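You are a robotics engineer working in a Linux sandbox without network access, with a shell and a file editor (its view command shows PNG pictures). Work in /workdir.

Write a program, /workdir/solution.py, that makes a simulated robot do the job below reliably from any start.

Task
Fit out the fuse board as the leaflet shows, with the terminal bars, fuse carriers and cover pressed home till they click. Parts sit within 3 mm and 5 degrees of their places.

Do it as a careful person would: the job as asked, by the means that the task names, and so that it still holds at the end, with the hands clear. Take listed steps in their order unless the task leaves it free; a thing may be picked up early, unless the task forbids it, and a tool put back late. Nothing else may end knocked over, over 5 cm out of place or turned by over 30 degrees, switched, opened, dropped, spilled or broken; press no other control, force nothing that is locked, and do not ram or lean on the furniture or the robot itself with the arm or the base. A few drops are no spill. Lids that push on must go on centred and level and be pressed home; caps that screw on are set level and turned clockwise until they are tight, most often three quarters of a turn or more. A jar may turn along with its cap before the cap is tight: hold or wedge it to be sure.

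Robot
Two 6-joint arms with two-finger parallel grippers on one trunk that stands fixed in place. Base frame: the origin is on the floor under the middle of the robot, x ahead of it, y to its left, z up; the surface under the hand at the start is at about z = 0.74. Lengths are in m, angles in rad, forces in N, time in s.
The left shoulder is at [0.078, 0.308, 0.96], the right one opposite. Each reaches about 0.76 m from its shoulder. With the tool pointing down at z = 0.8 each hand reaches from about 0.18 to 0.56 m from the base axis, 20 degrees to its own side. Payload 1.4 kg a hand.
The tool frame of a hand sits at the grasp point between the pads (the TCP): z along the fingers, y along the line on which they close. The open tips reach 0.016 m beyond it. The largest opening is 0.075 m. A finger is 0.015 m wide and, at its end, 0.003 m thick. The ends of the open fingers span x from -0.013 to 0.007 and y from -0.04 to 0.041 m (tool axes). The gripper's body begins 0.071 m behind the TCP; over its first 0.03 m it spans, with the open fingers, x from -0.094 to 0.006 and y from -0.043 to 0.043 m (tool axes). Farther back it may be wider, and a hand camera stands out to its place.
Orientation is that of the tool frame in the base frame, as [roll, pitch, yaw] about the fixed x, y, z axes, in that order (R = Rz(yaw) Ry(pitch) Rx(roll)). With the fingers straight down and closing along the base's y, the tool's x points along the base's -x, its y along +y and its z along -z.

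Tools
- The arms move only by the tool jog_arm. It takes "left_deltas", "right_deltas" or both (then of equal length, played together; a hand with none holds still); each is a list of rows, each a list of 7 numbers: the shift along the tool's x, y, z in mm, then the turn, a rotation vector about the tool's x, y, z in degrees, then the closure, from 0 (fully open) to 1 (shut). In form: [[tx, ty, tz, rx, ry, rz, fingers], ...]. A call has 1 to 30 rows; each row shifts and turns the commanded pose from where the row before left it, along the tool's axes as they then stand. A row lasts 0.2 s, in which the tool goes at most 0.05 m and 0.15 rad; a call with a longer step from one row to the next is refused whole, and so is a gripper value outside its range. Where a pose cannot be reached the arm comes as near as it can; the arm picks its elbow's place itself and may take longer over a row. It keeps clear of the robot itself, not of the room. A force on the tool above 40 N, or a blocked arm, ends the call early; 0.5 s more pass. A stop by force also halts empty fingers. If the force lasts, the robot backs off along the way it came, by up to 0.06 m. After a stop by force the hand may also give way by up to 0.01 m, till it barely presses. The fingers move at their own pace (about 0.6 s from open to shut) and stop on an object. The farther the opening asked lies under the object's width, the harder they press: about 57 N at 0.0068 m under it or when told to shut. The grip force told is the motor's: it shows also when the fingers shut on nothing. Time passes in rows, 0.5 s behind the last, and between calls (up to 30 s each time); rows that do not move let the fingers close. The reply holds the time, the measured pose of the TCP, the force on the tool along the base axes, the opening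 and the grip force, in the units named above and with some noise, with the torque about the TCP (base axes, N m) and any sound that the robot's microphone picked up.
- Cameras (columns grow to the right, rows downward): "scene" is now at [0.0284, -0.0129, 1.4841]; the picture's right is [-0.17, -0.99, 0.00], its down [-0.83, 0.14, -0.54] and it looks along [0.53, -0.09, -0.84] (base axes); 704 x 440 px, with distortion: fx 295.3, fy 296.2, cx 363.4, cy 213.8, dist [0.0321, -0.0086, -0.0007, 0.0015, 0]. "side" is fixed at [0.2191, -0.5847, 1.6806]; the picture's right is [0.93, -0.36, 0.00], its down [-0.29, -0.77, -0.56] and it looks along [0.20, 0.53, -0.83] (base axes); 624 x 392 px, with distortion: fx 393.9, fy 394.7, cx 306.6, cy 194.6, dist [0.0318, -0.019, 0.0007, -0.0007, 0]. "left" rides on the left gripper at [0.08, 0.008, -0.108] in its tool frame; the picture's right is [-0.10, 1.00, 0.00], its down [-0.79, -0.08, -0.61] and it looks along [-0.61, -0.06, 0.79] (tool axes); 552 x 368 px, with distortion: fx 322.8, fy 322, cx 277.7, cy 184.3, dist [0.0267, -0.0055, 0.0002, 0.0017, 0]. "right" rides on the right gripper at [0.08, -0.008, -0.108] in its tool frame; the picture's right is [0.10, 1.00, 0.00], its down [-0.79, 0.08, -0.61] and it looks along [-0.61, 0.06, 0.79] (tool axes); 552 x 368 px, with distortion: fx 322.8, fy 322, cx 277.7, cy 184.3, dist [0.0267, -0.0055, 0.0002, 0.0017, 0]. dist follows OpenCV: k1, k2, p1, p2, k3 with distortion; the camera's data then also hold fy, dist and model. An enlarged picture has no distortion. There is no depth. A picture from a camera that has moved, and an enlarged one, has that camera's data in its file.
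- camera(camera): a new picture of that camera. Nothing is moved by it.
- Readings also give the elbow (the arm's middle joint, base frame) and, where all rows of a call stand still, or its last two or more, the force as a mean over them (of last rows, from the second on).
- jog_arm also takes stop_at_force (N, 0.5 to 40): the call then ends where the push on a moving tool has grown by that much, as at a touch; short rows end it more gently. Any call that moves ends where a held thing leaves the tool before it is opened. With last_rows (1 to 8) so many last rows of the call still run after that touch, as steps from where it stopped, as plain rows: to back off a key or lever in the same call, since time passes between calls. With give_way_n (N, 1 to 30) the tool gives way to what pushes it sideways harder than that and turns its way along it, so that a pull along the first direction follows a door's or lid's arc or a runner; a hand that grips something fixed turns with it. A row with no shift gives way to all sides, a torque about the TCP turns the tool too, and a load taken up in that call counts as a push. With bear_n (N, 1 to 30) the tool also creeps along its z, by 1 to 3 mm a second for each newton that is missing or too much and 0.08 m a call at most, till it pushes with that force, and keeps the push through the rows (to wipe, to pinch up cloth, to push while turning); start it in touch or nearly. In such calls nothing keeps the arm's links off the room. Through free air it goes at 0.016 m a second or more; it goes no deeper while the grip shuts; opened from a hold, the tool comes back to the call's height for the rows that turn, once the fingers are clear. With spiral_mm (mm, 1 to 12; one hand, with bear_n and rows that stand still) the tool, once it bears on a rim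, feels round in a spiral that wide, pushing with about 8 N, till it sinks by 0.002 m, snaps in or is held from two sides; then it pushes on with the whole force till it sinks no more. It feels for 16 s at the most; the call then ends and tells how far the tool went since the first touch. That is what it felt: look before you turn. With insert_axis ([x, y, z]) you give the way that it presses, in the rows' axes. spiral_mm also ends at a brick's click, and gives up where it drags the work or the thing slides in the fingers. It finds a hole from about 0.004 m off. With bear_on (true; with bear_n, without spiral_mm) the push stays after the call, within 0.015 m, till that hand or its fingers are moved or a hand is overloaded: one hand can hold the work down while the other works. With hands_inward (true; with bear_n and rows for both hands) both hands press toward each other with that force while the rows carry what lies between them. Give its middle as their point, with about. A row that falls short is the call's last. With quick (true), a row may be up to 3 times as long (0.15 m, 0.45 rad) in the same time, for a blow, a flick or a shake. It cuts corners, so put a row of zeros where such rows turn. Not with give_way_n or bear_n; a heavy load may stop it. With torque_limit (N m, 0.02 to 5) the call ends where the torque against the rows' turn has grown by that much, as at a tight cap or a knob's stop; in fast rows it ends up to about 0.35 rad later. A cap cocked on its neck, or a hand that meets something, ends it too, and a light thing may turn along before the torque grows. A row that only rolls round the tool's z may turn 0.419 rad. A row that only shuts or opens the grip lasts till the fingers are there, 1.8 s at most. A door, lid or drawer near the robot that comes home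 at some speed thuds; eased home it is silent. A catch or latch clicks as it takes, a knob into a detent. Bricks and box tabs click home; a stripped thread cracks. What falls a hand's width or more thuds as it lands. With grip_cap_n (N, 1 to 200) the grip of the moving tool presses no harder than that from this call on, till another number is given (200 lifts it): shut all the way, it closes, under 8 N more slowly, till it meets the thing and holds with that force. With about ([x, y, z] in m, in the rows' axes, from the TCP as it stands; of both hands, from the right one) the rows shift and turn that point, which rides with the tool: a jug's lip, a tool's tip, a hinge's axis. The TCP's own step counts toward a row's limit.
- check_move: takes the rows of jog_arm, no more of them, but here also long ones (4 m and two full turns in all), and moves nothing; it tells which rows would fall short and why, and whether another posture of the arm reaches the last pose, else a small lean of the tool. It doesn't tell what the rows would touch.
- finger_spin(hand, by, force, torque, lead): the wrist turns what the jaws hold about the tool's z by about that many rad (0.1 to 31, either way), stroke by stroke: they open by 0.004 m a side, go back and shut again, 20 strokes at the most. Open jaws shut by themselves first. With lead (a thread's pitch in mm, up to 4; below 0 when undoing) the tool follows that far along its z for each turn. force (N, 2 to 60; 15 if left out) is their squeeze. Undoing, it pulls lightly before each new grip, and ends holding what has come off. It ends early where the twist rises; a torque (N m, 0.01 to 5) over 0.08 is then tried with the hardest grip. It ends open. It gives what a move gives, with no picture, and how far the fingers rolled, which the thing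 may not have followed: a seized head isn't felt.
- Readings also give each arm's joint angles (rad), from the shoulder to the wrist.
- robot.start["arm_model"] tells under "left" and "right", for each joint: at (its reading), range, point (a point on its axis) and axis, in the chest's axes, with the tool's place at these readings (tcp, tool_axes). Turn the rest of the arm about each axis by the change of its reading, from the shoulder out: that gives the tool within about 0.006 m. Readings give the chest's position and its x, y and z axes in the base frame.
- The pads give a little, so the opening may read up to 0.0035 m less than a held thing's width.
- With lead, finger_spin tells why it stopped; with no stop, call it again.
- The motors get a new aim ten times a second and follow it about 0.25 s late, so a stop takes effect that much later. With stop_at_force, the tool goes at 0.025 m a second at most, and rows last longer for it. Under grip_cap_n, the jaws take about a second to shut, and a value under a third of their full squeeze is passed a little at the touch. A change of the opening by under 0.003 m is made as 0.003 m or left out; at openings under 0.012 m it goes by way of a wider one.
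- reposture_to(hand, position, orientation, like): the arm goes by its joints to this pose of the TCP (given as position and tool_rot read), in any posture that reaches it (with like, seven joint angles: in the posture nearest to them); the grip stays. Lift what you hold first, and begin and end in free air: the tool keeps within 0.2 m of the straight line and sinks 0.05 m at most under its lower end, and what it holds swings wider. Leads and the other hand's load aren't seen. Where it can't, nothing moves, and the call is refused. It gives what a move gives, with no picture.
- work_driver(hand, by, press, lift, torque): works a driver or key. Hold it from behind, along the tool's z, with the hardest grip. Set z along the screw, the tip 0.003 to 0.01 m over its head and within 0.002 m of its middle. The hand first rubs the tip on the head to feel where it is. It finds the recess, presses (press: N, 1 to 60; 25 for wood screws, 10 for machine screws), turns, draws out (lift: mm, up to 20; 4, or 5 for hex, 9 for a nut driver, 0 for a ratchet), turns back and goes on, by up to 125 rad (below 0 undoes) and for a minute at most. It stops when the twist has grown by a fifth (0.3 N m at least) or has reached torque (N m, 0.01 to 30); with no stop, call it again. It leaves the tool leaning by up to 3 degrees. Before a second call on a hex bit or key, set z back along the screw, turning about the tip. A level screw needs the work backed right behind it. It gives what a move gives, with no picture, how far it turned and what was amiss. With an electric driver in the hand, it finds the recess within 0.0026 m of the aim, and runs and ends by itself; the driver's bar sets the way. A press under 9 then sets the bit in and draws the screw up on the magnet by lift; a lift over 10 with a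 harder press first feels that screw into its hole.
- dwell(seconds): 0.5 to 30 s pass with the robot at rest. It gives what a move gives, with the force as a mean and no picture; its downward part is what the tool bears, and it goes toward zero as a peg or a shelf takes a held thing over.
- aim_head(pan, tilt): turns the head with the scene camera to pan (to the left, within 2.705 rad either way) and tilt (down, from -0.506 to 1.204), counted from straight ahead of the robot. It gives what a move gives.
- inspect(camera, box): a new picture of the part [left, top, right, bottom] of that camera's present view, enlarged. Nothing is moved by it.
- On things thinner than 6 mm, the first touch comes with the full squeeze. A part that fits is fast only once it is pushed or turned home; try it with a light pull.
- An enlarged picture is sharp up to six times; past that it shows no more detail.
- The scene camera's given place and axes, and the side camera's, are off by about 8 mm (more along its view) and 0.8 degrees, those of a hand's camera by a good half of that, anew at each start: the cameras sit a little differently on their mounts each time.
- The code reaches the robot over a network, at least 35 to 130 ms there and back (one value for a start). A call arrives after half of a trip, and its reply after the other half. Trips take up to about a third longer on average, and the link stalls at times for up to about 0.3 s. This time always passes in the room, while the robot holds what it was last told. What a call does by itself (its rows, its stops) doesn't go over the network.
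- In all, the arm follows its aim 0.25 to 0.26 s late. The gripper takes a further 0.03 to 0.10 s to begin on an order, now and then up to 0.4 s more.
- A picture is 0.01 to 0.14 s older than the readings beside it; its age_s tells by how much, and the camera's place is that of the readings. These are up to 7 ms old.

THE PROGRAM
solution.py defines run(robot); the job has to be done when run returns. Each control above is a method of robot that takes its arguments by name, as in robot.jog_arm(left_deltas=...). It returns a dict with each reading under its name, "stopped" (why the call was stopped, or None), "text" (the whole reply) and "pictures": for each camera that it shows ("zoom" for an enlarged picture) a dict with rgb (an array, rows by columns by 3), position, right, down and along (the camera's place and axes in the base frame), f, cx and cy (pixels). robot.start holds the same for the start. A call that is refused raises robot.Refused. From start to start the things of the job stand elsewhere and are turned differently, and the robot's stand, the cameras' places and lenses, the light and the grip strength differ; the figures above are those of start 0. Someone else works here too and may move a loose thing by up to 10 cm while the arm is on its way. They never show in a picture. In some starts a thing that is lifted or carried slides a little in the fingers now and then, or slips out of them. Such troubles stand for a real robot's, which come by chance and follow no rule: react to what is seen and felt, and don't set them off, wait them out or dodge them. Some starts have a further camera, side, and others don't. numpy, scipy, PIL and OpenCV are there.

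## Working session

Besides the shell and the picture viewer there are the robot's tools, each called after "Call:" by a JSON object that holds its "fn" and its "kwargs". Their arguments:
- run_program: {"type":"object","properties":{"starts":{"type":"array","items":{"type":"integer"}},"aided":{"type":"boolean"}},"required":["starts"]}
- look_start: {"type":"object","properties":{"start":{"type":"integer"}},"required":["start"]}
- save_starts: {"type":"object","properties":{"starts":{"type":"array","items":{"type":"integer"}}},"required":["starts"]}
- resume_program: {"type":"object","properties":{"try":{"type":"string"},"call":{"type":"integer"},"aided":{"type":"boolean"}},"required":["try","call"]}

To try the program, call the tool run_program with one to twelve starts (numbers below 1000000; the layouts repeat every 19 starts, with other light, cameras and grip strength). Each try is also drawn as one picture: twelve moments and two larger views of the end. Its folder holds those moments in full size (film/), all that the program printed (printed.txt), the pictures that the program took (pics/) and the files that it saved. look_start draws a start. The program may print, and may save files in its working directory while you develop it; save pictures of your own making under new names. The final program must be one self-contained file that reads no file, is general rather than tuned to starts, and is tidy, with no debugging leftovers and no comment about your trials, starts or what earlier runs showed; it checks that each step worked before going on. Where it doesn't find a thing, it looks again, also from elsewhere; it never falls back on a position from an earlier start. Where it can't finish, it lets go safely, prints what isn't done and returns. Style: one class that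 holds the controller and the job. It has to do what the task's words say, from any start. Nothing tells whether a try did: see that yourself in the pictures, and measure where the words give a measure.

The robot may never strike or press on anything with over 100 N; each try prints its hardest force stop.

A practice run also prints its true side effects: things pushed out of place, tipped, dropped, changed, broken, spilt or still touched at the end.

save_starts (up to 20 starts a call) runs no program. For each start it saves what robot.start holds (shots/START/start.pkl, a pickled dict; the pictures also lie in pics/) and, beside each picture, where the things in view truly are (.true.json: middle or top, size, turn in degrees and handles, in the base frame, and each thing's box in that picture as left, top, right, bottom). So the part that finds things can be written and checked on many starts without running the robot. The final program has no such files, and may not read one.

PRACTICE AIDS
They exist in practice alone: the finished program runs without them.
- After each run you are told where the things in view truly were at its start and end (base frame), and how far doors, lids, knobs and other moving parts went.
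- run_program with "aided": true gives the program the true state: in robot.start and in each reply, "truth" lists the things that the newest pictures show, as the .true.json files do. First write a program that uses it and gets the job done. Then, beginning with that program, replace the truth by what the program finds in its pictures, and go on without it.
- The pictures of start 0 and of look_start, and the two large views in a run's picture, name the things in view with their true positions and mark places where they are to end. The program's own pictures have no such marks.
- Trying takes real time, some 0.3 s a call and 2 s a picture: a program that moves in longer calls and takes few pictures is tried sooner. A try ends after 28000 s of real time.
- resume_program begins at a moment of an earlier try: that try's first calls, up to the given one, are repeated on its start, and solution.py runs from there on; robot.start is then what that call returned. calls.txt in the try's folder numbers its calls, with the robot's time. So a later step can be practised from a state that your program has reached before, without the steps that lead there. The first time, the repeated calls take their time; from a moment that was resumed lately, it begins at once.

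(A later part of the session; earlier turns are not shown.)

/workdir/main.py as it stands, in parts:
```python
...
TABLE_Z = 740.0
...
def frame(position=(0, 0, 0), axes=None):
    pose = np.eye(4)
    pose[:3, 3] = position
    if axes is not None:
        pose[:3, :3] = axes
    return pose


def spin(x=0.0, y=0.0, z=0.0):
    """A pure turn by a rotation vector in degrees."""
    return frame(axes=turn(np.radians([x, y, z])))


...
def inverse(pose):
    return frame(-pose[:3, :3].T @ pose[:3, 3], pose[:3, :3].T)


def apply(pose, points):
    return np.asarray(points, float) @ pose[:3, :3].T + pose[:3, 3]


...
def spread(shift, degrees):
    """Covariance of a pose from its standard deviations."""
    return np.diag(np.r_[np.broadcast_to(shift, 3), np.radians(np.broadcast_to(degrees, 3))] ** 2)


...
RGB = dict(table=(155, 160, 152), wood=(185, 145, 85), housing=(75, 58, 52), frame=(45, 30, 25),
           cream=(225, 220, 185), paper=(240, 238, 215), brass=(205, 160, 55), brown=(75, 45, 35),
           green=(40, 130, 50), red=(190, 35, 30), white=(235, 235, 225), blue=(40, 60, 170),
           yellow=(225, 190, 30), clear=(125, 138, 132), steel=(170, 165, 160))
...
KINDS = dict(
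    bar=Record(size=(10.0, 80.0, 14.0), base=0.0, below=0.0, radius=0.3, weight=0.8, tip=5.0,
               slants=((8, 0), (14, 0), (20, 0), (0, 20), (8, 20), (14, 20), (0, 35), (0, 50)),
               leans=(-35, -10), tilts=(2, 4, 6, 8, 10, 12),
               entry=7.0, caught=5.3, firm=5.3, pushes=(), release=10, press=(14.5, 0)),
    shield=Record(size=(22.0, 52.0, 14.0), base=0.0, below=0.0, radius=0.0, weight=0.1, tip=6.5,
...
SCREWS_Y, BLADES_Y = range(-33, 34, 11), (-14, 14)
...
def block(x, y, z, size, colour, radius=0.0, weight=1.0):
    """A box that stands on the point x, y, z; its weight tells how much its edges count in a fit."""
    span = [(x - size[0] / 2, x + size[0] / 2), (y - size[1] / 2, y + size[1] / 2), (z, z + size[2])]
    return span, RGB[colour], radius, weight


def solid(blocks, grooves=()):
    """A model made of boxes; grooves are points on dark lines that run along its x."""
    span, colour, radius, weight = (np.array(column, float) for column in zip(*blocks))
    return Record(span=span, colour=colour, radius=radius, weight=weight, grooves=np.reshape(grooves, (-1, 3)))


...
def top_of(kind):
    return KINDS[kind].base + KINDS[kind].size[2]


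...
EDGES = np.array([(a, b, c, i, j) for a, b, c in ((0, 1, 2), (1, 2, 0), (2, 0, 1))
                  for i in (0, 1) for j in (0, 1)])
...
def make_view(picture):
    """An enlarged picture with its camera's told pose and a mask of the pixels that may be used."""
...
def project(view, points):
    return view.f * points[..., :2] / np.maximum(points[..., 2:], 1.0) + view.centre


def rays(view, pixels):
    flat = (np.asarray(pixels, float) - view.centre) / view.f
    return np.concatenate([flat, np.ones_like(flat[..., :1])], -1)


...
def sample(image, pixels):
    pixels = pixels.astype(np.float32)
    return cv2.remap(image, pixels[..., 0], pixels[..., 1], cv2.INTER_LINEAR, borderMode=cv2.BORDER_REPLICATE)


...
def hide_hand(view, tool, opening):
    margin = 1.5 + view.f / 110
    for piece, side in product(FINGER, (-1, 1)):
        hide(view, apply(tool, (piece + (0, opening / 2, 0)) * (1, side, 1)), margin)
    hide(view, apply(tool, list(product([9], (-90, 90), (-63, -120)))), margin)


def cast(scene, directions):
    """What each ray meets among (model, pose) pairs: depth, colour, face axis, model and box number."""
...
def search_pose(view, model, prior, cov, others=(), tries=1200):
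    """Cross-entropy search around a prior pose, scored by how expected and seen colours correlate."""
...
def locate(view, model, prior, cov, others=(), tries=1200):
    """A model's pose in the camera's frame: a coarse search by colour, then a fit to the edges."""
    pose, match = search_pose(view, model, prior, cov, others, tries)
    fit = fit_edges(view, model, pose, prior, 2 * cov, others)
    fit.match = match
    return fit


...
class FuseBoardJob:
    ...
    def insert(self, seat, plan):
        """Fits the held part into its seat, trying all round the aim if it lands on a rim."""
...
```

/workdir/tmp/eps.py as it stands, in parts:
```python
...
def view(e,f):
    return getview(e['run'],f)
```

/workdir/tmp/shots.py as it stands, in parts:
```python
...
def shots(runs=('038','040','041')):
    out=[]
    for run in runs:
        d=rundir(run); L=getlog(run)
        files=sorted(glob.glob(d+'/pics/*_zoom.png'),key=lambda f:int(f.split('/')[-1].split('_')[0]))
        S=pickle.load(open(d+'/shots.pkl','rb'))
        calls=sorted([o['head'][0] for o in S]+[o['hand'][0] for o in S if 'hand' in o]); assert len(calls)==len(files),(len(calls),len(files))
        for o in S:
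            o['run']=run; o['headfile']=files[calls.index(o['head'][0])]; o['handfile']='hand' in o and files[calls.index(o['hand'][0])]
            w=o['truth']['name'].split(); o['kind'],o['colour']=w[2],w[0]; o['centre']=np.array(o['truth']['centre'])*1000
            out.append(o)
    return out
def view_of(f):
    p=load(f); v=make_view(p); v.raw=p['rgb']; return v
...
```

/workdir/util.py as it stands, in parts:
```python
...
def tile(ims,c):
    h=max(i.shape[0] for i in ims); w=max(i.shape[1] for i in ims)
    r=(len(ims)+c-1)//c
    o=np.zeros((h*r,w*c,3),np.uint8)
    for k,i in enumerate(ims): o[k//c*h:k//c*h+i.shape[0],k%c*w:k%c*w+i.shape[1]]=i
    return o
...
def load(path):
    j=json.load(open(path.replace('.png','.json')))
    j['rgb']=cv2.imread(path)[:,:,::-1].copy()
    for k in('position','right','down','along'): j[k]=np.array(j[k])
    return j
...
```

View /workdir/tmp/a.png

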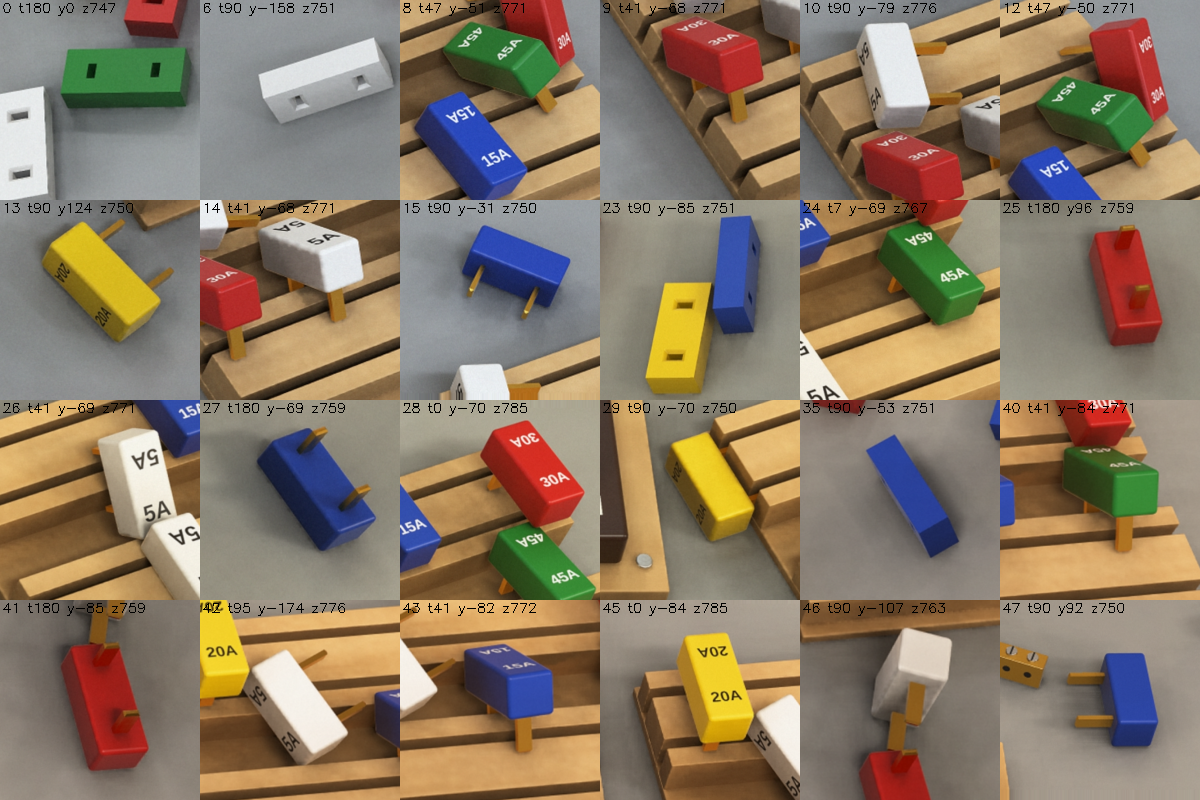

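```bash
cd /workdir && cat > tmp/exam.py <<'EOF'
import sys,time; sys.path.insert(0,'/workdir'); sys.path.insert(0,'/workdir/tmp')
from shots import *
QUARTER_TURNS = [frame(axes=axes.round()) for axes in Rotation.create_group("O").as_matrix()]

def middle_of(kind):
    return frame((0, 0, KINDS[kind].base + KINDS[kind].size[2] / 2))

def marked_model(kind, colour):
    shape = KINDS[kind]; top = top_of(kind)
    blocks = [block(0, 0, shape.base, shape.size, colour, shape.radius)]
    if kind == "bar":
        blocks += [block(0, y, top, (5.3, 5.3, 1), "steel", weight=0) for y in SCREWS_Y]
        blocks += [block(0, y, 3.5, (10.1, 4.5, 4.5), "frame", weight=0) for y in SCREWS_Y]
    if kind == "shield":
        blocks += [block(0, y, -0.05, (7, 3, 1), "frame", weight=0) for y in BLADES_Y]
        blocks += [block(0, y, top, (10, 6.5, 0.05), "frame", weight=0) for y in BLADES_Y]
    if kind == "carrier":
        blocks += [block(0, y, -shape.below, (6, 2, shape.below), "brass") for y in BLADES_Y]
        blocks += [block(0, y, top, (13, 6, 0.05), "frame", weight=0) for y in (-13, 13)]
    return solid(blocks)

def markings(view, model, pose):
    """How well the spots on a part's faces and its blades are where this pose has them."""
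    middle = apply(pose, model.span[0].mean(1))
    steps = np.arange(-44, 44, 0.6) * view.f / middle[2]
    pixels = project(view, middle) + np.stack(np.meshgrid(steps, steps), -1)
    seen, directions = sample(view.rgb, pixels).reshape(-1, 3), rays(view, pixels.reshape(-1, 2))
    hit = cast([(model, pose)], directions)
    bare = cast([(Record(span=model.span[:1], colour=model.colour[:1]), pose)], directions)
    odd, marked = [], []
    for face in range(3):
        on = cv2.erode(((bare.box == 0) & (bare.face == face)).reshape(len(steps), -1).astype(np.uint8), np.ones((5, 5))).ravel() > 0
        if on.sum() > 20:
            plain = np.median(seen[on], 0)
            odd.append(np.minimum(np.linalg.norm(seen[on] - plain, axis=1) / np.linalg.norm(plain) / 0.2, 1) ** 2)
            marked.append(hit.box[on] > 0)
    odd, marked = np.concatenate(odd), np.concatenate(marked)
    a = ((odd - 0.3) * marked).sum() * 0.36
    blade = (hit.box > 0) & (model.weight[hit.box] > 0)
    s = seen[blade]; 
    sat = 1 - s.min(1) / s.max(1); hue = (s[:, 1] - s[:, 2]) / (s[:, 0] - s[:, 2] + 1e-3)
    b = (((sat > 0.68) & (np.abs(hue - 0.55) < 0.18)) - 0.3).sum() * 0.36
    return a, b

def examine(view, camera, kind, colour, point):
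    size, eye = np.array(KINDS[kind].size), inverse(camera)
    ring = project(view, apply(eye, point + [[(45 * np.cos(a), 45 * np.sin(a), 0) for a in np.arange(0, 6.3, 0.1)]]))
    ground = np.median(sample(view.rgb, ring)[0], 0)
    fits = []
    for sides in dict.fromkeys(tuple(size[list(order)]) for order in ((0, 1, 2), (2, 1, 0), (0, 2, 1))):
        box = solid([block(0, 0, -sides[2] / 2, sides, colour, KINDS[kind].radius), block(0, 0, -sides[2] / 2 - 1, (300, 300, 1), "table", weight=0)])
        box.colour[1] = ground
        starts = [eye @ frame(point) @ spin(z=yaw) @ spin(x=pitch) for yaw in range(0, 180, 30) for pitch in ((0, -35, 35) if sides[1] > sides[2] else (0,))]
        found = sorted((search_pose(view, box, start, spread(6, (12, 8, 14)), tries=150) for start in starts), key=lambda f: -f[1])
        for pose, _ in found[:3]:
            fit = locate(view, box, pose, spread(2, 7), tries=200)
            fit.sides = sides; fits.append(fit)
    model = marked_model(kind, colour); out = []
    for fit in fits:
        for turned in QUARTER_TURNS:
            if np.allclose(np.abs(turned[:3, :3]) @ size, fit.sides) and turned[:3, 1].sum() > 0:
                pose = fit.pose @ turned @ inverse(middle_of(kind))
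                out.append((fit.match, fit.quality, *markings(view, model, pose), pose))
    return out
if __name__=='__main__':
    S=shots(); rng=np.random.default_rng(0); res={}
    which=sys.argv[1]
    for n in (map(int,sys.argv[2:]) if len(sys.argv)>2 else range(len(S))):
        o=S[n]; v=view_of(o[which+'file']); cam=o[which][1]
        if which=='head':
            k=0.5; p=load(o['headfile']); p['rgb']=cv2.resize(p['rgb'],None,fx=k,fy=k,interpolation=cv2.INTER_AREA); p['f']*=k; p['cx']=(p['cx']+.5)*k-.5; p['cy']=(p['cy']+.5)*k-.5; v=make_view(p)
        else: hide_hand(v,*o['hand'][2:])
        t=time.time(); c=o['centre']+(0,0,6*(o['kind']=='carrier')*np.cos(np.radians(o['truth']['tilt'])))
        e=cam[:3,3]; c=e+(c-e)*(TABLE_Z+20-e[2])/(c[2]-e[2])+np.r_[rng.normal(0,3,2),0]
        out=examine(v,cam,o['kind'],o['colour'],c); res[n]=out
        out=sorted(out,key=lambda r:-(r[0]+.5*r[1]+(r[2]+r[3])/500))
        f=lambda r:f"m{r[0]:.2f} q{r[1]:.2f} a{r[2]:.0f} b{r[3]:.0f} t{np.degrees(np.arccos((cam@r[4])[2,2])):.0f}"
        alt=next(r for r in out if abs(r[4][:3,2]@out[0][4][:3,2]-1)>.1)
        print(n,o['kind'][0],o['colour'][:3],'t',o['truth']['tilt'],'|',f(out[0]),'|',f(alt),f'{time.time()-t:.0f}s', '' if abs(np.degrees(np.arccos((cam@out[0][4])[2,2]))-o['truth']['tilt'])<8 else 'XXX',flush=True)
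    pickle.dump(res,open(f'/workdir/tmp/exam_{which}.pkl','wb'))
EOF
python3 tmp/exam.py head
```

```text
0 s gre t 180 | m0.75 q0.92 a27 b0 t178 | m0.75 q0.92 a27 b0 t2 4s 
1 s red t 0 | m0.88 q1.00 a33 b0 t1 | m0.88 q1.00 a19 b0 t179 4s 
2 s whi t 0 | m0.83 q0.85 a51 b0 t2 | m0.83 q0.85 a27 b0 t178 5s 
3 s blu t 0 | m0.84 q0.98 a23 b0 t30 | m0.84 q0.98 a8 b0 t150 5s XXX
4 s red t 0 | m0.76 q0.94 a57 b0 t2 | m0.76 q0.94 a23 b0 t178 5s 
5 s yel t 0 | m0.86 q1.00 a34 b0 t2 | m0.86 q1.00 a22 b0 t178 5s 
6 s whi t 90 | m0.92 q0.85 a24 b0 t91 | m0.92 q0.85 a14 b0 t89 4s 
7 s blu t 0 | m0.84 q0.80 a4 b0 t15 | m0.84 q0.80 a-1 b0 t165 4s XXX
8 c gre t 47 | m0.57 q0.70 a71 b-9 t99 | m0.57 q0.70 a68 b-24 t81 3s XXX
9 c red t 41 | m0.87 q0.27 a0 b-9 t82 | m0.87 q0.27 a0 b-34 t52 3s XXX
10 c whi t 90 | m0.76 q0.58 a4 b6 t93 | m0.73 q0.62 a11 b-13 t72 3s 
11 c blu t 0 | m0.85 q0.86 a59 b-10 t1 | m0.85 q0.86 a22 b-42 t179 3s 
12 c red t 47 | m0.85 q0.18 a0 b-11 t86 | m0.85 q0.18 a0 b-41 t94 3s XXX
13 c yel t 90 | m0.86 q0.97 a22 b12 t95 | m0.86 q0.97 a4 b-29 t85 3s 
14 c whi t 41 | m0.67 q0.73 a4 b19 t48 | m0.67 q0.73 a-1 b-35 t96 3s 
15 c blu t 90 | m0.70 q0.87 a56 b-5 t77 | m0.70 q0.87 a23 b-12 t103 3s XXX
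16 s gre t 0 | m0.54 q0.85 a70 b0 t3 | m0.58 q0.80 a25 b0 t165 4s 
17 s red t 0 | m0.89 q1.00 a33 b0 t1 | m0.89 q1.00 a22 b0 t179 5s 
18 s whi t 0 | m0.84 q0.99 a45 b0 t1 | m0.84 q0.99 a26 b0 t179 5s 
19 s blu t 0 | m0.79 q0.56 a2 b0 t130 | m0.79 q0.56 a-1 b0 t50 5s XXX
20 s red t 0 | m0.79 q0.79 a6 b0 t155 | m0.79 q0.79 a-5 b0 t25 5s XXX
21 s yel t 0 | m0.85 q0.78 a2 b0 t153 | m0.85 q0.78 a-1 b0 t27 5s XXX
22 s whi t 0 | m0.88 q0.86 a12 b0 t11 | m0.88 q0.86 a11 b0 t169 5s XXX
23 s blu t 90 | m0.67 q0.95 a8 b0 t89 | m0.67 q0.95 a5 b0 t91 5s 
24 c gre t 7 | m0.68 q0.77 a65 b9 t7 | m0.68 q0.77 a48 b-49 t173 3s 
25 c red t 180 | m0.82 q0.86 a78 b-27 t175 | m0.82 q0.86 a35 b0 t5 3s 
26 c whi t 41 | m0.61 q0.27 a67 b-5 t71 | m0.62 q0.27 a55 b-19 t70 3s XXX
27 c blu t 180 | m0.61 q0.91 a12 b-1 t17 | m0.61 q0.91 a2 b-25 t163 3s XXX
28 c red t 0 | m0.71 q0.81 a45 b-5 t8 | m0.71 q0.81 a14 b-39 t172 3s XXX
29 c yel t 90 | m0.95 q0.06 a0 b15 t98 | m0.95 q0.06 a0 b-2 t127 3s 
30 c whi t 0 | m0.69 q0.52 a-6 b-28 t37 | m0.64 q0.44 a29 b-38 t82 3s XXX
31 c blu t 0 | m0.73 q0.73 a55 b-5 t5 | m0.73 q0.73 a20 b-43 t175 3s 
32 s gre t 0 | m0.85 q0.97 a61 b0 t2 | m0.85 q0.97 a27 b0 t178 5s 
33 s red t 0 | m0.79 q0.49 a10 b0 t74 | m0.79 q0.49 a1 b0 t106 5s XXX
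34 s whi t 0 | m0.79 q0.89 a23 b0 t12 | m0.79 q0.89 a18 b0 t168 5s XXX
35 s blu t 90 | m0.89 q1.00 a0 b0 t90 | m0.89 q1.00 a0 b0 t90 5s 
36 s red t 0 | m0.81 q0.69 a-2 b0 t78 | m0.81 q0.69 a-4 b0 t102 5s XXX
37 s yel t 0 | m0.85 q0.93 a48 b0 t9 | m0.85 q0.93 a28 b0 t171 5s XXX
38 s whi t 0 | m0.89 q0.81 a25 b0 t1 | m0.89 q0.81 a20 b0 t179 5s 
39 s blu t 0 | m0.79 q1.00 a46 b0 t1 | m0.79 q1.00 a24 b0 t179 5s 
40 c gre t 41 | m0.64 q0.52 a0 b-0 t55 | m0.64 q0.52 a6 b-29 t94 3s XXX
41 c red t 180 | m0.82 q0.93 a23 b0 t7 | m0.82 q0.93 a51 b-31 t173 3s XXX
42 c whi t 95 | m0.69 q0.61 a15 b9 t93 | m0.69 q0.61 a15 b-60 t87 3s 
43 c blu t 41 | m0.74 q0.58 a0 b54 t55 | m0.74 q0.58 a-3 b-44 t105 3s XXX
44 c red t 0 | m0.72 q0.81 a26 b-8 t11 | m0.63 q0.90 a21 b-10 t84 3s XXX
45 c yel t 0 | m0.75 q0.84 a42 b7 t6 | m0.76 q0.87 a-8 b-10 t93 3s 
46 c whi t 90 | m0.67 q0.67 a75 b85 t98 | m0.67 q0.67 a66 b-16 t79 3s 
47 c blu t 90 | m0.79 q0.47 a0 b10 t84 | m0.72 q0.42 a21 b-13 t85 3s 
```

```bash
cd /workdir && cat > tmp/exam.py <<'EOF'
import sys,time; sys.path.insert(0,'/workdir'); sys.path.insert(0,'/workdir/tmp')
from shots import *
QUARTER_TURNS = [frame(axes=axes.round()) for axes in Rotation.create_group("O").as_matrix()]

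def middle_of(kind):
    return frame((0, 0, KINDS[kind].base + KINDS[kind].size[2] / 2))

def marked_model(kind, colour):
    shape = KINDS[kind]; top = top_of(kind)
    blocks = [block(0, 0, shape.base, shape.size, colour, shape.radius)]
    if kind == "bar":
        blocks += [block(0, y, top, (5.3, 5.3, 1), "steel", weight=0) for y in SCREWS_Y]
        blocks += [block(0, y, 3.5, (10.1, 4.5, 4.5), "frame", weight=0) for y in SCREWS_Y]
    if kind == "shield":
        blocks += [block(0, y, -0.05, (7, 3, 1), "frame", weight=0) for y in BLADES_Y]
        blocks += [block(0, y, top, (10, 6.5, 0.05), "frame", weight=0) for y in BLADES_Y]
    if kind == "carrier":
        blocks += [block(0, y, -shape.below, (6, 2, shape.below), "brass") for y in BLADES_Y]
        blocks += [block(0, y, top, (13, 6, 0.05), "frame", weight=0) for y in (-13, 13)]
    return solid(blocks)

def likeness(colours, colour):
    """From 0 to 1: how near colours are to this one, in whatever shade."""
    size = np.linalg.norm(colours, axis=-1) + 1e-3
    return np.exp((colours @ np.float32(colour / np.linalg.norm(colour)) / size - 1) / 0.012) * np.clip(size / 40 - 1, 0, 1)

def wire_scores(view, image, half, axes, middles, gap):
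    """For many poses of a box (camera frame): how well its edges show in an image of colours and their likeness."""
    a, b, c, i, j = EDGES.T
    unit = np.eye(3) * half
    ends = [(2 * i - 1)[:, None] * unit[b] + (2 * j - 1)[:, None] * unit[c] + end * (unit[a] - 1.5 * np.eye(3)[a]) for end in (-1, 1)]
    first, last = (np.float32(project(view, end @ axes.transpose(0, 2, 1) + middles[:, None])) for end in ends)
    eye = -np.einsum("nij,ni->nj", axes, middles)
    facing = (eye[:, b] * (2 * i - 1) > half[b]).astype(int) + (eye[:, c] * (2 * j - 1) > half[c])
    length = np.linalg.norm(last - first, axis=2) + 1e-3
    normal = (last - first)[..., ::-1] * np.float32((-1, 1)) / length[..., None]
    normal *= np.float32(np.sign((normal * (first - project(view, middles)[:, None])).sum(2)) * gap * view.f / middles[:, 2:])[..., None]
    line = first[:, :, None] + (last - first)[:, :, None] * np.float32(np.linspace(0.05, 0.95, 6))[:, None]
    inner, outer = (sample(image, (line + side * normal[:, :, None]).reshape(len(axes), -1, 2)).reshape(-1, 12, 6, 4) for side in (-1, 1))
    change = np.abs(inner - outer)[..., :3].sum(3) / (inner + outer + 20)[..., :3].sum(3)
    rim = (inner[..., 3] * (1 - 0.5 * outer[..., 3]) * np.minimum(change / 0.06, 1)).mean(2)
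    crease = (inner[..., 3] * outer[..., 3] * np.minimum(change / 0.06, 1)).mean(2)
    return sum(weight * (score * length * (facing == n)).sum(1) / ((length * (facing == n)).sum(1) + 1)
               for n, score, weight in ((1, rim, 0.75), (2, crease, 0.25)))

def find_box(view, camera, size, radius, point):
    rng, half, eye = np.random.default_rng(0), np.array(size) / 2 - 0.3 * radius, inverse(camera)
    disc = project(view, apply(eye, point + rng.normal(0, 3, (1, 200, 3))))
    image = np.dstack([view.rgb, likeness(view.rgb, np.median(sample(view.rgb, disc)[0], 0)) * view.free])
    count = 16000
    flat = np.arange(count) % 4 == 0
    axes = Rotation.random(count, 0).as_matrix()
    axes[flat] = Rotation.from_euler("z", rng.uniform(0, 7, (count // 4, 1))).as_matrix() @ np.array(QUARTER_TURNS)[rng.integers(0, 24, count // 4), :3, :3]
    middles = point + rng.normal(0, 3, (count, 3))
    def scores(axes, middles, gap):
        return np.concatenate([wire_scores(view, image, half, eye[:3, :3] @ axes[n:n + 2000], apply(eye, middles[n:n + 2000]), gap) for n in range(0, len(axes), 2000)])
    score = scores(axes, middles, 4)
    for gap in np.geomspace(4, 0.8, 14):
        keep = np.r_[[n for group in (flat, ~flat) for n in np.flatnonzero(group)[np.argsort(-score[group])[:int(12 + 10 * gap ** 2)]]]]
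        tries = 4000 // len(keep)
        axes, middles, flat = (np.repeat(x[keep], tries, 0) for x in (axes, middles, flat))
        twist = rng.normal(0, 1, (len(flat), 6)) * rng.uniform(0.1, 0.6, (len(flat), 1)) * gap * (np.arange(len(flat)) % tries > 0)[:, None]
        twist[flat, 3:5] = 0
        axes, middles = Rotation.from_rotvec(twist[:, 3:] * 0.09).as_matrix() @ axes, middles + twist[:, :3]
        score = scores(axes, middles, gap)
        best = score.reshape(-1, tries).argmax(1) + np.arange(len(keep)) * tries
        axes, middles, flat, score = axes[best], middles[best], flat[best], score[best]
    return [(score[n], flat[n], frame(middles[n], axes[n])) for group in (flat, ~flat) for n in np.flatnonzero(group)[np.argsort(-score[group])[:1]]]

def get(o, which, rng):
    cam=o[which][1]
    if which=='head':
        k=0.5; p=load(o['headfile']); p['rgb']=cv2.resize(p['rgb'],None,fx=k,fy=k,interpolation=cv2.INTER_AREA); p['f']*=k; p['cx']=(p['cx']+.5)*k-.5; p['cy']=(p['cy']+.5)*k-.5; v=make_view(p)
    else: v=view_of(o['handfile']); hide_hand(v,*o['hand'][2:])
    c=o['centre']+(0,0,9*(o['kind']=='carrier')*np.cos(np.radians(o['truth']['tilt'])))
    e=cam[:3,3]; c=e+(c-e)*(TABLE_Z+20-e[2])/(c[2]-e[2])
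    s=np.arange(-16,16.1,2); g=np.stack(np.meshgrid(s,s,[0]),-1)[:,:,0]+c
    for _ in range(3):
        px=sample(v.rgb,project(v,apply(inverse(cam),g))); w=likeness(px,np.array(RGB[o['colour']],float))**2*(px.mean(2)**4 if o['colour']=='white' else 1)
        d=(g*w[...,None]).sum((0,1))/w.sum()-g.mean((0,1)); g=g+d
    return v,cam,g.mean((0,1))
if __name__=='__main__':
    S=shots(); rng=np.random.default_rng(0); res={}; ims=[]
    which=sys.argv[1]
    for n in (map(int,sys.argv[2:]) if len(sys.argv)>2 else range(len(S))):
        o=S[n]; v,cam,c=get(o,which,rng); t=time.time(); shape=KINDS[o['kind']]
        out=find_box(v,cam,shape.size,shape.radius,c); res[n]=out
        best=max(out,key=lambda r:r[0]+.04*r[1])
        tl=np.degrees(np.arccos(np.abs(best[2][2,[0,2] if o['kind']=='carrier' else [2]]))); want=min(o['truth']['tilt'],180-o['truth']['tilt'])
        ok=np.abs(tl-want).min()<7
        print(f"{n}{o['kind'][0]}{o['colour'][0]} {out[0][0]:.2f} {out[1][0]:.2f}{'' if ok else ' XXX'}",end=' | ',flush=True)
        m=project(v,apply(inverse(cam),c)); r=int(v.f*42/np.linalg.norm(c-cam[:3,3]))
        im=cv2.resize(cv2.getRectSubPix(v.rgb.astype(np.uint8),(2*r,2*r),tuple(map(float,m))),(160,160),interpolation=cv2.INTER_AREA)[...,::-1].copy()
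        P=(project(v,apply(inverse(cam)@best[2],np.array(list(product((-.5,.5),repeat=3)))*shape.size))-m)*80/r+80
        for i in range(8):
            for k in (1,2,4):
                if not i&k: cv2.line(im,tuple((P[i]*16).astype(int)),tuple((P[i|k]*16).astype(int)),(255,0,255),1,cv2.LINE_AA,4)
        cv2.putText(im,f"{n} {'flat' if best[1] else ''}",(2,12),0,.45,(0,0,0)); ims.append(im)
    print(time.time()-t)
    cv2.imwrite('/workdir/tmp/a.png',tile(ims,8))
    pickle.dump(res,open(f'/workdir/tmp/exam_{which}.pkl','wb'))
EOF
python3 tmp/exam.py head
```

```text
0sg 0.60 0.63 | 1sr 0.52 0.63 XXX | 2sw 0.59 0.59 | 3sb 0.49 0.77 | 4sr 0.57 0.60 XXX | 5sy 0.55 0.87 | 6sw 0.62 0.62 | 7sb 0.61 0.92 | 8cg 0.33 0.63 | 9cr 0.30 0.71 | 10cw 0.74 0.74 | 11cb 0.61 0.61 | 12cr 0.25 0.52 XXX | 13cy 0.68 0.78 | 14cw 0.38 0.80 | 15cb 0.62 0.74 XXX | 16sg 0.49 0.64 XXX | 17sr 0.56 0.61 XXX | 18sw 0.61 0.61 | 19sb 0.53 0.68 XXX | 20sr 0.66 0.75 | 21sy 0.55 0.64 XXX | 22sw 0.61 0.61 | 23sb 0.43 0.71 XXX | 24cg 0.50 0.57 | 25cr 0.56 0.70 XXX | 26cw 0.58 0.72 XXX | 27cb 0.44 0.51 XXX | 28cr 0.88 0.89 | 29cy 0.67 0.66 | 30cw 0.70 0.71 | 31cb 0.55 0.43 | 32sg 0.36 0.60 XXX | 33sr 0.54 0.59 | 34sw 0.60 0.60 | 35sb 0.51 0.83 | 36sr 0.63 0.70 | 37sy 0.67 0.71 | 38sw 0.62 0.62 | 39sb 0.57 0.58 XXX | 40cg 0.20 0.65 XXX | 41cr 0.40 0.58 XXX | 42cw 0.53 0.78 XXX | 43cb 0.20 0.69 XXX | 44cr 0.79 0.80 | 45cy 0.70 0.74 | 46cw 0.57 0.68 XXX | 47cb 0.44 0.59 XXX | 0.6529591083526611
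```

View /workdir/tmp/a.png

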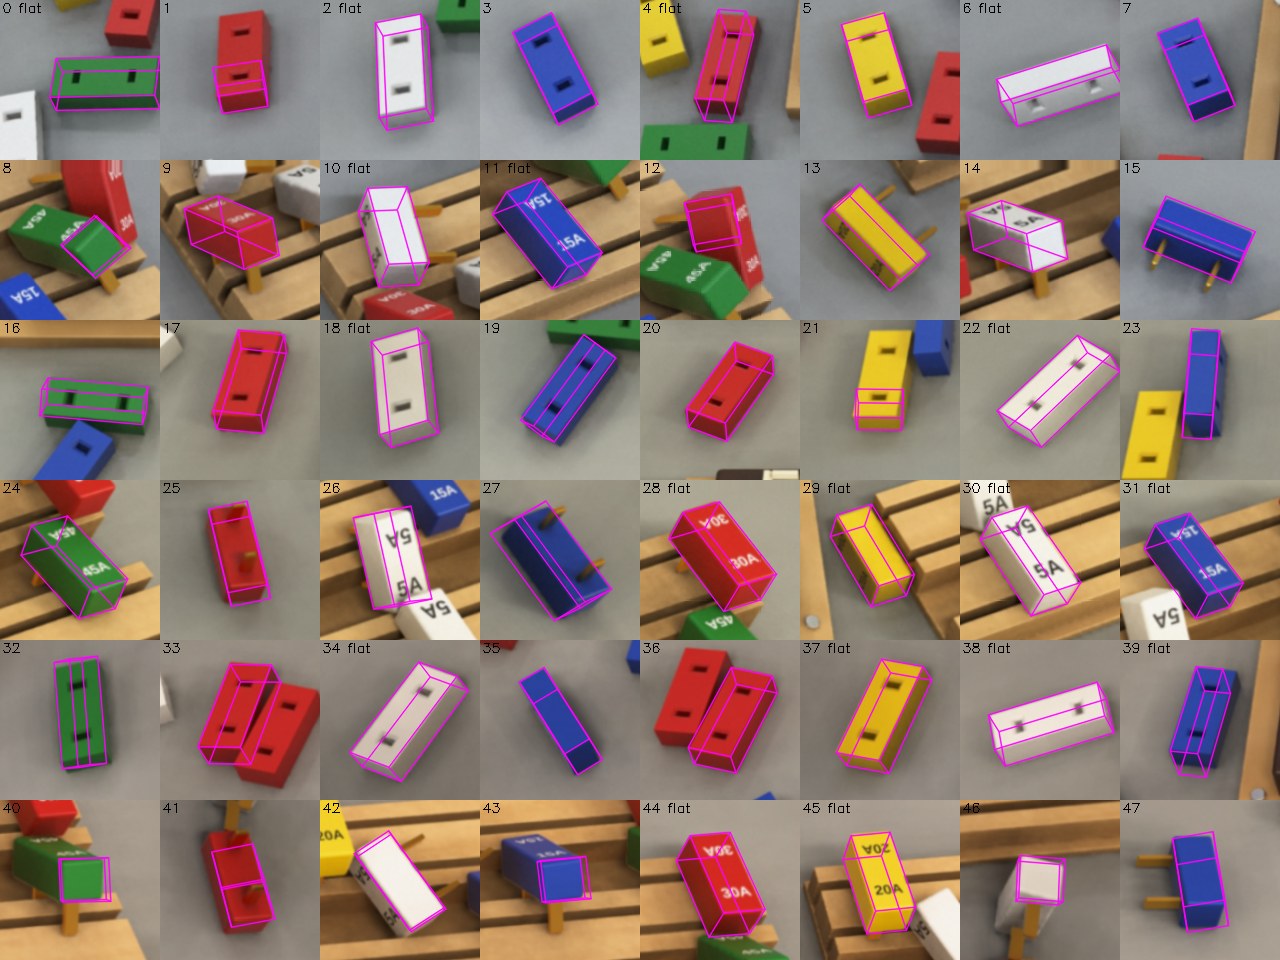

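```bash
cd /workdir && python3 - <<'EOF'
import re
s=open('tmp/exam.py').read()
i=s.index('def likeness'); j=s.index('def get(')
s=s[:i]+'''def likeness(colours, colour):
    """From 0 to 1: how near colours are to this one, in whatever shade."""
    def angle(other):
        return np.arccos(np.minimum(colours @ (other / np.linalg.norm(other)) / (np.linalg.norm(colours, axis=-1) + 1), 1))
    colour, grounds = np.array(colour, float), np.array([RGB["table"], RGB["wood"]], float)
    return np.float32(np.clip(1 + (np.minimum(*map(angle, grounds)) - angle(colour)) / 0.08, 0, 1)
                      * np.clip((0.45 - angle(colour)) / 0.15, 0, 1))

def wire_scores(view, image, half, axes, middles, gap):
    """For many poses of a box (camera frame): how well its edges show in an image of colours and their likeness."""
    a, b, c, i, j = EDGES.T
    unit = np.eye(3) * half
    ends = [(2 * i - 1)[:, None] * unit[b] + (2 * j - 1)[:, None] * unit[c] + end * (unit[a] - 1.5 * np.eye(3)[a]) for end in (-1, 1)]
    first, last = (np.float32(project(view, end @ axes.transpose(0, 2, 1) + middles[:, None])) for end in ends)
    eye = -np.einsum("nij,ni->nj", axes, middles)
    facing = (eye[:, b] * (2 * i - 1) > half[b]).astype(int) + (eye[:, c] * (2 * j - 1) > half[c])
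    length = np.linalg.norm(last - first, axis=2) + 1e-3
    normal = (last - first)[..., ::-1] * np.float32((-1, 1)) / length[..., None]
    normal *= np.float32(np.sign((normal * (first - project(view, middles)[:, None])).sum(2)) * gap * view.f / middles[:, 2:])[..., None]
    line = first[:, :, None] + (last - first)[:, :, None] * np.float32(np.linspace(0.05, 0.95, 6))[:, None]
    inner, outer = (sample(image, (line + side * normal[:, :, None]).reshape(len(axes), -1, 2)).reshape(-1, 12, 6, 4) for side in (-1, 1))
    change = np.abs(inner - outer)[..., :3].sum(3) / (inner + outer + 20)[..., :3].sum(3)
    change /= change + P.c0
    rim = (inner[..., 3] * (1 - P.k * outer[..., 3]) * change).mean(2) - P.toll
    crease = (inner[..., 3] * outer[..., 3] * change).mean(2) - P.toll2
    return (length * np.choose(facing, (0, rim, P.w * crease))).sum(1) * middles[:, 2] / view.f / (4 * half.sum())
P=Record(c0=0.04,k=0.5,toll=0.15,toll2=0.15,w=0.5)

def find_box(view, camera, size, radius, point):
    rng, half, eye = np.random.default_rng(0), np.array(size) / 2 - 0.3 * radius, inverse(camera)
    disc = project(view, apply(eye, point + rng.normal(0, 3, (1, 200, 3))))
    image = np.dstack([view.rgb, likeness(view.rgb, np.median(sample(view.rgb, disc)[0], 0)) * view.free]); view.like=image[...,3]
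    count = 1600
    flat = np.arange(count) % 4 == 0
    axes = Rotation.random(count, 0).as_matrix()
    axes[flat] = Rotation.from_euler("z", rng.uniform(0, 7, (count // 4, 1))).as_matrix() @ np.array(QUARTER_TURNS)[rng.integers(0, 24, count // 4), :3, :3]
    middles = np.tile(point, (count, 1))
    for gap in np.geomspace(4, 0.8, 22):
        tries = 6000 // len(flat)
        axes, middles, flat = (np.repeat(x, tries, 0) for x in (axes, middles, flat))
        twist = rng.normal(0, 1, (len(flat), 6)) * rng.uniform(0.1, 0.9, (len(flat), 1)) * gap * (np.arange(len(flat)) % tries > 0)[:, None]
        twist[flat, 3:5] = 0
        axes, middles = Rotation.from_rotvec(twist[:, 3:] * 0.05).as_matrix() @ axes, middles + twist[:, :3]
        score = wire_scores(view, image, half, eye[:3, :3] @ axes, apply(eye, middles), gap) - ((middles - point)[:, 2] / 150) ** 2
        best = score.reshape(-1, tries).argmax(1) + np.arange(0, len(flat), tries)
        best = best[np.argsort(-score[best])]
        best = np.concatenate([group[:int(0.83 * len(group)) + 1] for group in (best[flat[best]], best[~flat[best]])])
        axes, middles, flat, score = axes[best], middles[best], flat[best], score[best]
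    return [(score[n], flat[n], frame(middles[n], axes[n])) for group in (flat, ~flat) for n in np.flatnonzero(group)[np.argsort(-score[group])[:1]]]

'''+s[j:]
s=s.replace("""        for i in range(8):
            for k in (1,2,4):
                if not i&k: cv2.line(im,tuple((P[i]*16).astype(int)),tuple((P[i|k]*16).astype(int)),(255,0,255),1,cv2.LINE_AA,4)""","""        far=np.linalg.norm(apply(inverse(cam)@best[2],np.array(list(product((-.5,.5),repeat=3)))*20),axis=1).argmax()
        for i in range(8):
            for k in (1,2,4):
                if not i&k and far not in (i,i|k): cv2.line(im,tuple((Q[i]*16).astype(int)),tuple((Q[i|k]*16).astype(int)),(255,0,255),1,cv2.LINE_AA,4)""").replace("        P=(project","        Q=(project")
open('tmp/exam.py','w').write(s)
EOF
python3 tmp/exam.py head
```

```text
0sg 0.55 0.57 XXX | 1sr 0.36 0.42 | 2sw 0.30 0.30 | 3sb 0.58 0.54 | 4sr 0.36 0.44 XXX | 5sy 0.41 0.54 | 6sw 0.33 0.33 | 7sb 0.50 0.53 | 8cg 0.16 0.43 | 9cr 0.18 0.50 | 10cw 0.45 0.47 | 11cb 0.68 0.69 | 12cr 0.22 0.32 | 13cy 0.50 0.57 | 14cw 0.22 0.51 | 15cb 0.60 0.65 | 16sg 0.52 0.53 | 17sr 0.61 0.62 | 18sw 0.31 0.31 | 19sb 0.61 0.62 | 20sr 0.55 0.62 | 21sy 0.35 0.38 | 22sw 0.32 0.32 | 23sb 0.41 0.46 | 24cg 0.55 0.61 | 25cr 0.40 0.46 | 26cw 0.35 0.53 | 27cb 0.48 0.53 | 28cr 0.64 0.67 | 29cy 0.47 0.48 | 30cw 0.49 0.54 | 31cb 0.50 0.56 | 32sg 0.31 0.46 XXX | 33sr 0.44 0.46 | 34sw 0.34 0.34 | 35sb 0.42 0.49 | 36sr 0.53 0.53 | 37sy 0.60 0.60 | 38sw 0.34 0.34 | 39sb 0.38 0.43 XXX | 40cg 0.08 0.31 | 41cr 0.52 0.55 | 42cw 0.39 0.53 | 43cb 0.08 0.34 | 44cr 0.61 0.62 | 45cy 0.46 0.50 | 46cw 0.24 0.26 | 47cb 0.39 0.36 | 1.031074047088623/workdir/tmp/exam.py:91: RuntimeWarning: invalid value encountered in arccos
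  tl=np.degrees(np.arccos(np.abs(best[2][2,[0,2] if o['kind']=='carrier' else [2]]))); want=min(o['truth']['tilt'],180-o['truth']['tilt'])
```

View /workdir/tmp/a.png

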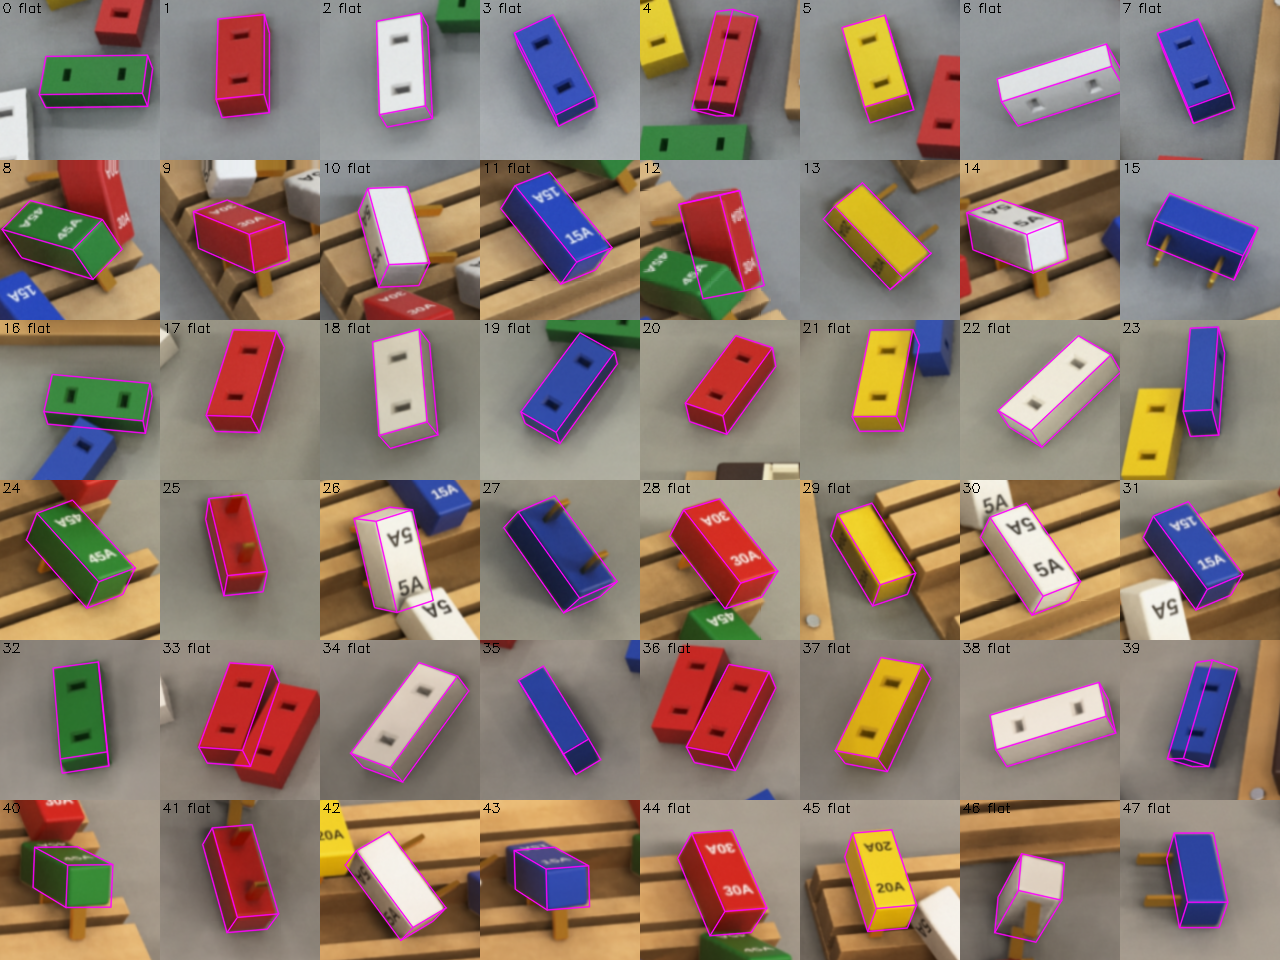

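```bash
cd /workdir && python3 - <<'EOF'
s=open('tmp/exam.py').read()
s=s.replace("(np.minimum(*map(angle, grounds)) - angle(colour)) / 0.08","(np.minimum(*map(angle, grounds)) - 0.5 * angle(colour)) / 0.07").replace("(0.45 - angle(colour))","(0.55 - angle(colour))")
s=s.replace("""    facing = (eye[:, b] * (2 * i - 1) > half[b]).astype(int) + (eye[:, c] * (2 * j - 1) > half[c])
""","""    widths = np.array([(eye[:, n] * (2 * sign - 1) - half[n]) * 2 * half[across] / middles[:, 2:] for n, sign, across in ((b, i, c), (c, j, b))])
    facing = (widths > 0).sum(0)
""")
s=s.replace("P.w * crease)","P.w * crease * np.clip(widths.min(0) / 4 - 0.25, 0, 1))").replace("geomspace(4, 0.8, 22)","geomspace(4, 1, 22)")
s=s.replace("def get(",'''def markings(view, model, pose):
    """How well the spots on a part's faces and its blades are where this pose has them."""
    middle = apply(pose, model.span[0].mean(1))
    steps = np.arange(-44, 44, 0.5) * view.f / middle[2]
    pixels = project(view, middle) + np.stack(np.meshgrid(steps, steps), -1)
    seen, directions = sample(view.rgb, pixels).reshape(-1, 3), rays(view, pixels.reshape(-1, 2))
    hit = cast([(model, pose)], directions)
    bare = cast([(Record(span=model.span[:1], colour=model.colour[:1]), pose)], directions)
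    odd = np.full(len(seen), np.nan)
    for face in range(3):
        on = cv2.erode(((bare.box == 0) & (bare.face == face)).reshape(len(steps), -1).astype(np.uint8), np.ones((5, 5))).ravel() > 0
        if on.sum() > 20:
            plain = np.median(seen[on], 0)
            odd[on] = np.minimum(np.linalg.norm(seen[on] - plain, axis=1) / np.linalg.norm(plain) / 0.15, 1) ** 2
    blade = (hit.box > 0) & (model.weight[hit.box] > 0)
    spots = np.nansum((odd - 0.45)[(hit.box > 0) & ~blade]) / 4
    s = seen[blade]; 
    b = (likeness(s, P.brass) * (np.arccos(np.minimum(s @ P.brass / np.linalg.norm(s,axis=1) / np.linalg.norm(P.brass),1)) < 0.16) - 0.25).sum() / 4
    view.dbg = (np.median(s,0) if len(s) else 0)
    return spots, b
P.brass=np.array([160,105,25.])

def get(''')
s=s.replace("""        tl=np.degrees""","""        model=marked_model(o['kind'],o['colour']); alts=[]
        for turned in QUARTER_TURNS:
            if np.allclose(np.abs(turned[:3,:3])@shape.size,shape.size) and turned[:3,1].sum()>0:
                pose=best[2]@turned@inverse(middle_of(o['kind'])); a,b=markings(v,model,inverse(cam)@pose); alts.append((a+b,a,b,np.degrees(np.arccos(np.clip(pose[2,2],-1,1))),v.dbg))
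        alts.sort(key=lambda x:-x[0]); ok=abs(alts[0][3]-o['truth']['tilt'])<8
        print(n,o['kind'][0],o['colour'][0],f"{out[0][0]:.2f} {out[1][0]:.2f} t{o['truth']['tilt']}",*(f"| {a:.0f} {b:.0f} t{t:.0f}" for _,a,b,t,_ in alts[:2]),np.round(alts[0][4]) if o['kind']=='carrier' else '','' if ok else 'XXX')
        tl=np.degrees""").replace("""        print(f"{n}{o['kind'][0]}""","""        0 and print(f"{n}{o['kind'][0]}""").replace(".04*r[1]",".07*r[1]").replace("np.arccos(np.abs(best","np.arccos(.9999*np.abs(best")
open('tmp/exam.py','w').write(s)
EOF
python3 tmp/exam.py head
```

```text
0 s g 0.66 0.66 t180 | 20 0 t180 | 12 0 t0  
1 s r 0.60 0.60 t0 | 27 0 t0 | 17 0 t180  
2 s w 0.26 0.28 t0 | 39 0 t0 | 21 0 t180  
3 s b 0.56 0.56 t0 | 57 0 t0 | 22 0 t180  
4 s r 0.63 0.64 t0 | 49 0 t0 | 20 0 t180  
5 s y 0.56 0.56 t0 | 28 0 t0 | 18 0 t180  
6 s w 0.31 0.32 t90 | 20 0 t90 | 11 0 t90  
7 s b 0.54 0.54 t0 | 33 0 t0 | 19 0 t180  
8 c g 0.31 0.58 t47 | 24 37 t44 | -9 -36 t110 [166. 120.  43.] 
9 c r 0.21 0.48 t41 | 22 66 t40 | 0 -50 t91 [140. 102.  38.] 
10 c w 0.34 0.35 t90 | 18 91 t90 | 0 -44 t180 [160. 101.  30.] 
11 c b 0.70 0.71 t0 | 47 -8 t0 | 0 -35 t180 [150. 122.  90.] 
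12 c r 0.23 0.46 t47 | 84 -3 t72 | 22 6 t45 [144. 147. 150.] XXX
13 c y 0.61 0.62 t90 | 0 52 t180 | 24 22 t90 [216. 186.  31.] XXX
14 c w 0.27 0.37 t41 | 23 59 t41 | 27 -25 t92 [157. 114.  41.] 
15 c b 0.65 0.66 t90 | 37 -9 t90 | 0 8 t90 [148. 153. 157.] 
16 s g 0.61 0.61 t0 | 59 0 t0 | 21 0 t180  
17 s r 0.66 0.66 t0 | 23 0 t0 | 19 0 t180  
18 s w 0.29 0.29 t0 | 31 0 t0 | 21 0 t180  
19 s b 0.66 0.67 t0 | 55 0 t0 | 22 0 t180  
20 s r 0.65 0.65 t0 | 25 0 t0 | 17 0 t180  
21 s y 0.54 0.55 t0 | 27 0 t0 | 19 0 t180  
22 s w 0.32 0.32 t0 | 13 0 t180 | 12 0 t0  XXX
23 s b 0.58 0.58 t90 | 8 0 t90 | 5 0 t90  
24 c g 0.60 0.65 t7 | 30 2 t0 | 0 -11 t90 [127.  81.  34.] 
25 c r 0.62 0.62 t180 | 24 0 t0 | 0 -10 t180 0 XXX
26 c w 0.29 0.38 t41 | 50 5 t43 | 11 -23 t92 [145.  88.  23.] 
27 c b 0.61 0.62 t180 | 41 -6 t0 | 0 -2 t180 [86. 86. 82.] XXX
28 c r 0.64 0.66 t0 | 48 10 t0 | 0 -41 t180 [73. 87. 26.] 
29 c y 0.50 0.50 t90 | 0 92 t180 | 17 17 t90 [236. 200.  36.] XXX
30 c w 0.42 0.43 t0 | 41 -5 t0 | 0 -37 t180 [163. 127.  78.] 
31 c b 0.69 0.69 t0 | 50 -8 t0 | -13 -24 t90 [156. 121.  73.] 
32 s g 0.57 0.57 t0 | 50 0 t0 | 21 0 t180  
33 s r 0.48 0.48 t0 | 25 0 t0 | 19 0 t180  
34 s w 0.33 0.34 t0 | 30 0 t0 | 19 0 t180  
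35 s b 0.51 0.52 t90 | 0 0 t90 | 0 0 t90  
36 s r 0.56 0.56 t0 | 29 0 t0 | 19 0 t180  
37 s y 0.68 0.68 t0 | 46 0 t0 | 21 0 t180  
38 s w 0.32 0.32 t0 | 15 0 t180 | 15 0 t0  XXX
39 s b 0.56 0.55 t0 | 35 0 t0 | 20 0 t180  
40 c g 0.19 0.50 t41 | 19 78 t41 | 0 23 t92 [169. 114.  35.] 
41 c r 0.63 0.63 t180 | 27 0 t0 | 0 -10 t180 0 XXX
42 c w 0.42 0.47 t95 | 27 27 t90 | 0 -24 t90 [148.  99.  47.] 
43 c b 0.13 0.45 t41 | 15 65 t40 | 33 -3 t93 [165. 110.  34.] 
44 c r 0.65 0.65 t0 | 48 -8 t0 | 0 -45 t180 [57. 86. 32.] 
45 c y 0.38 0.42 t0 | 0 90 t180 | 41 14 t0 [235. 201.  41.] XXX
46 c w 0.23 0.23 t90 | 0 129 t90 | 40 -19 t90 [127.  84.  29.] 
47 c b 0.50 0.51 t90 | 0 124 t90 | 8 -41 t90 [117.  84.  30.] 
1.1449851989746094
```

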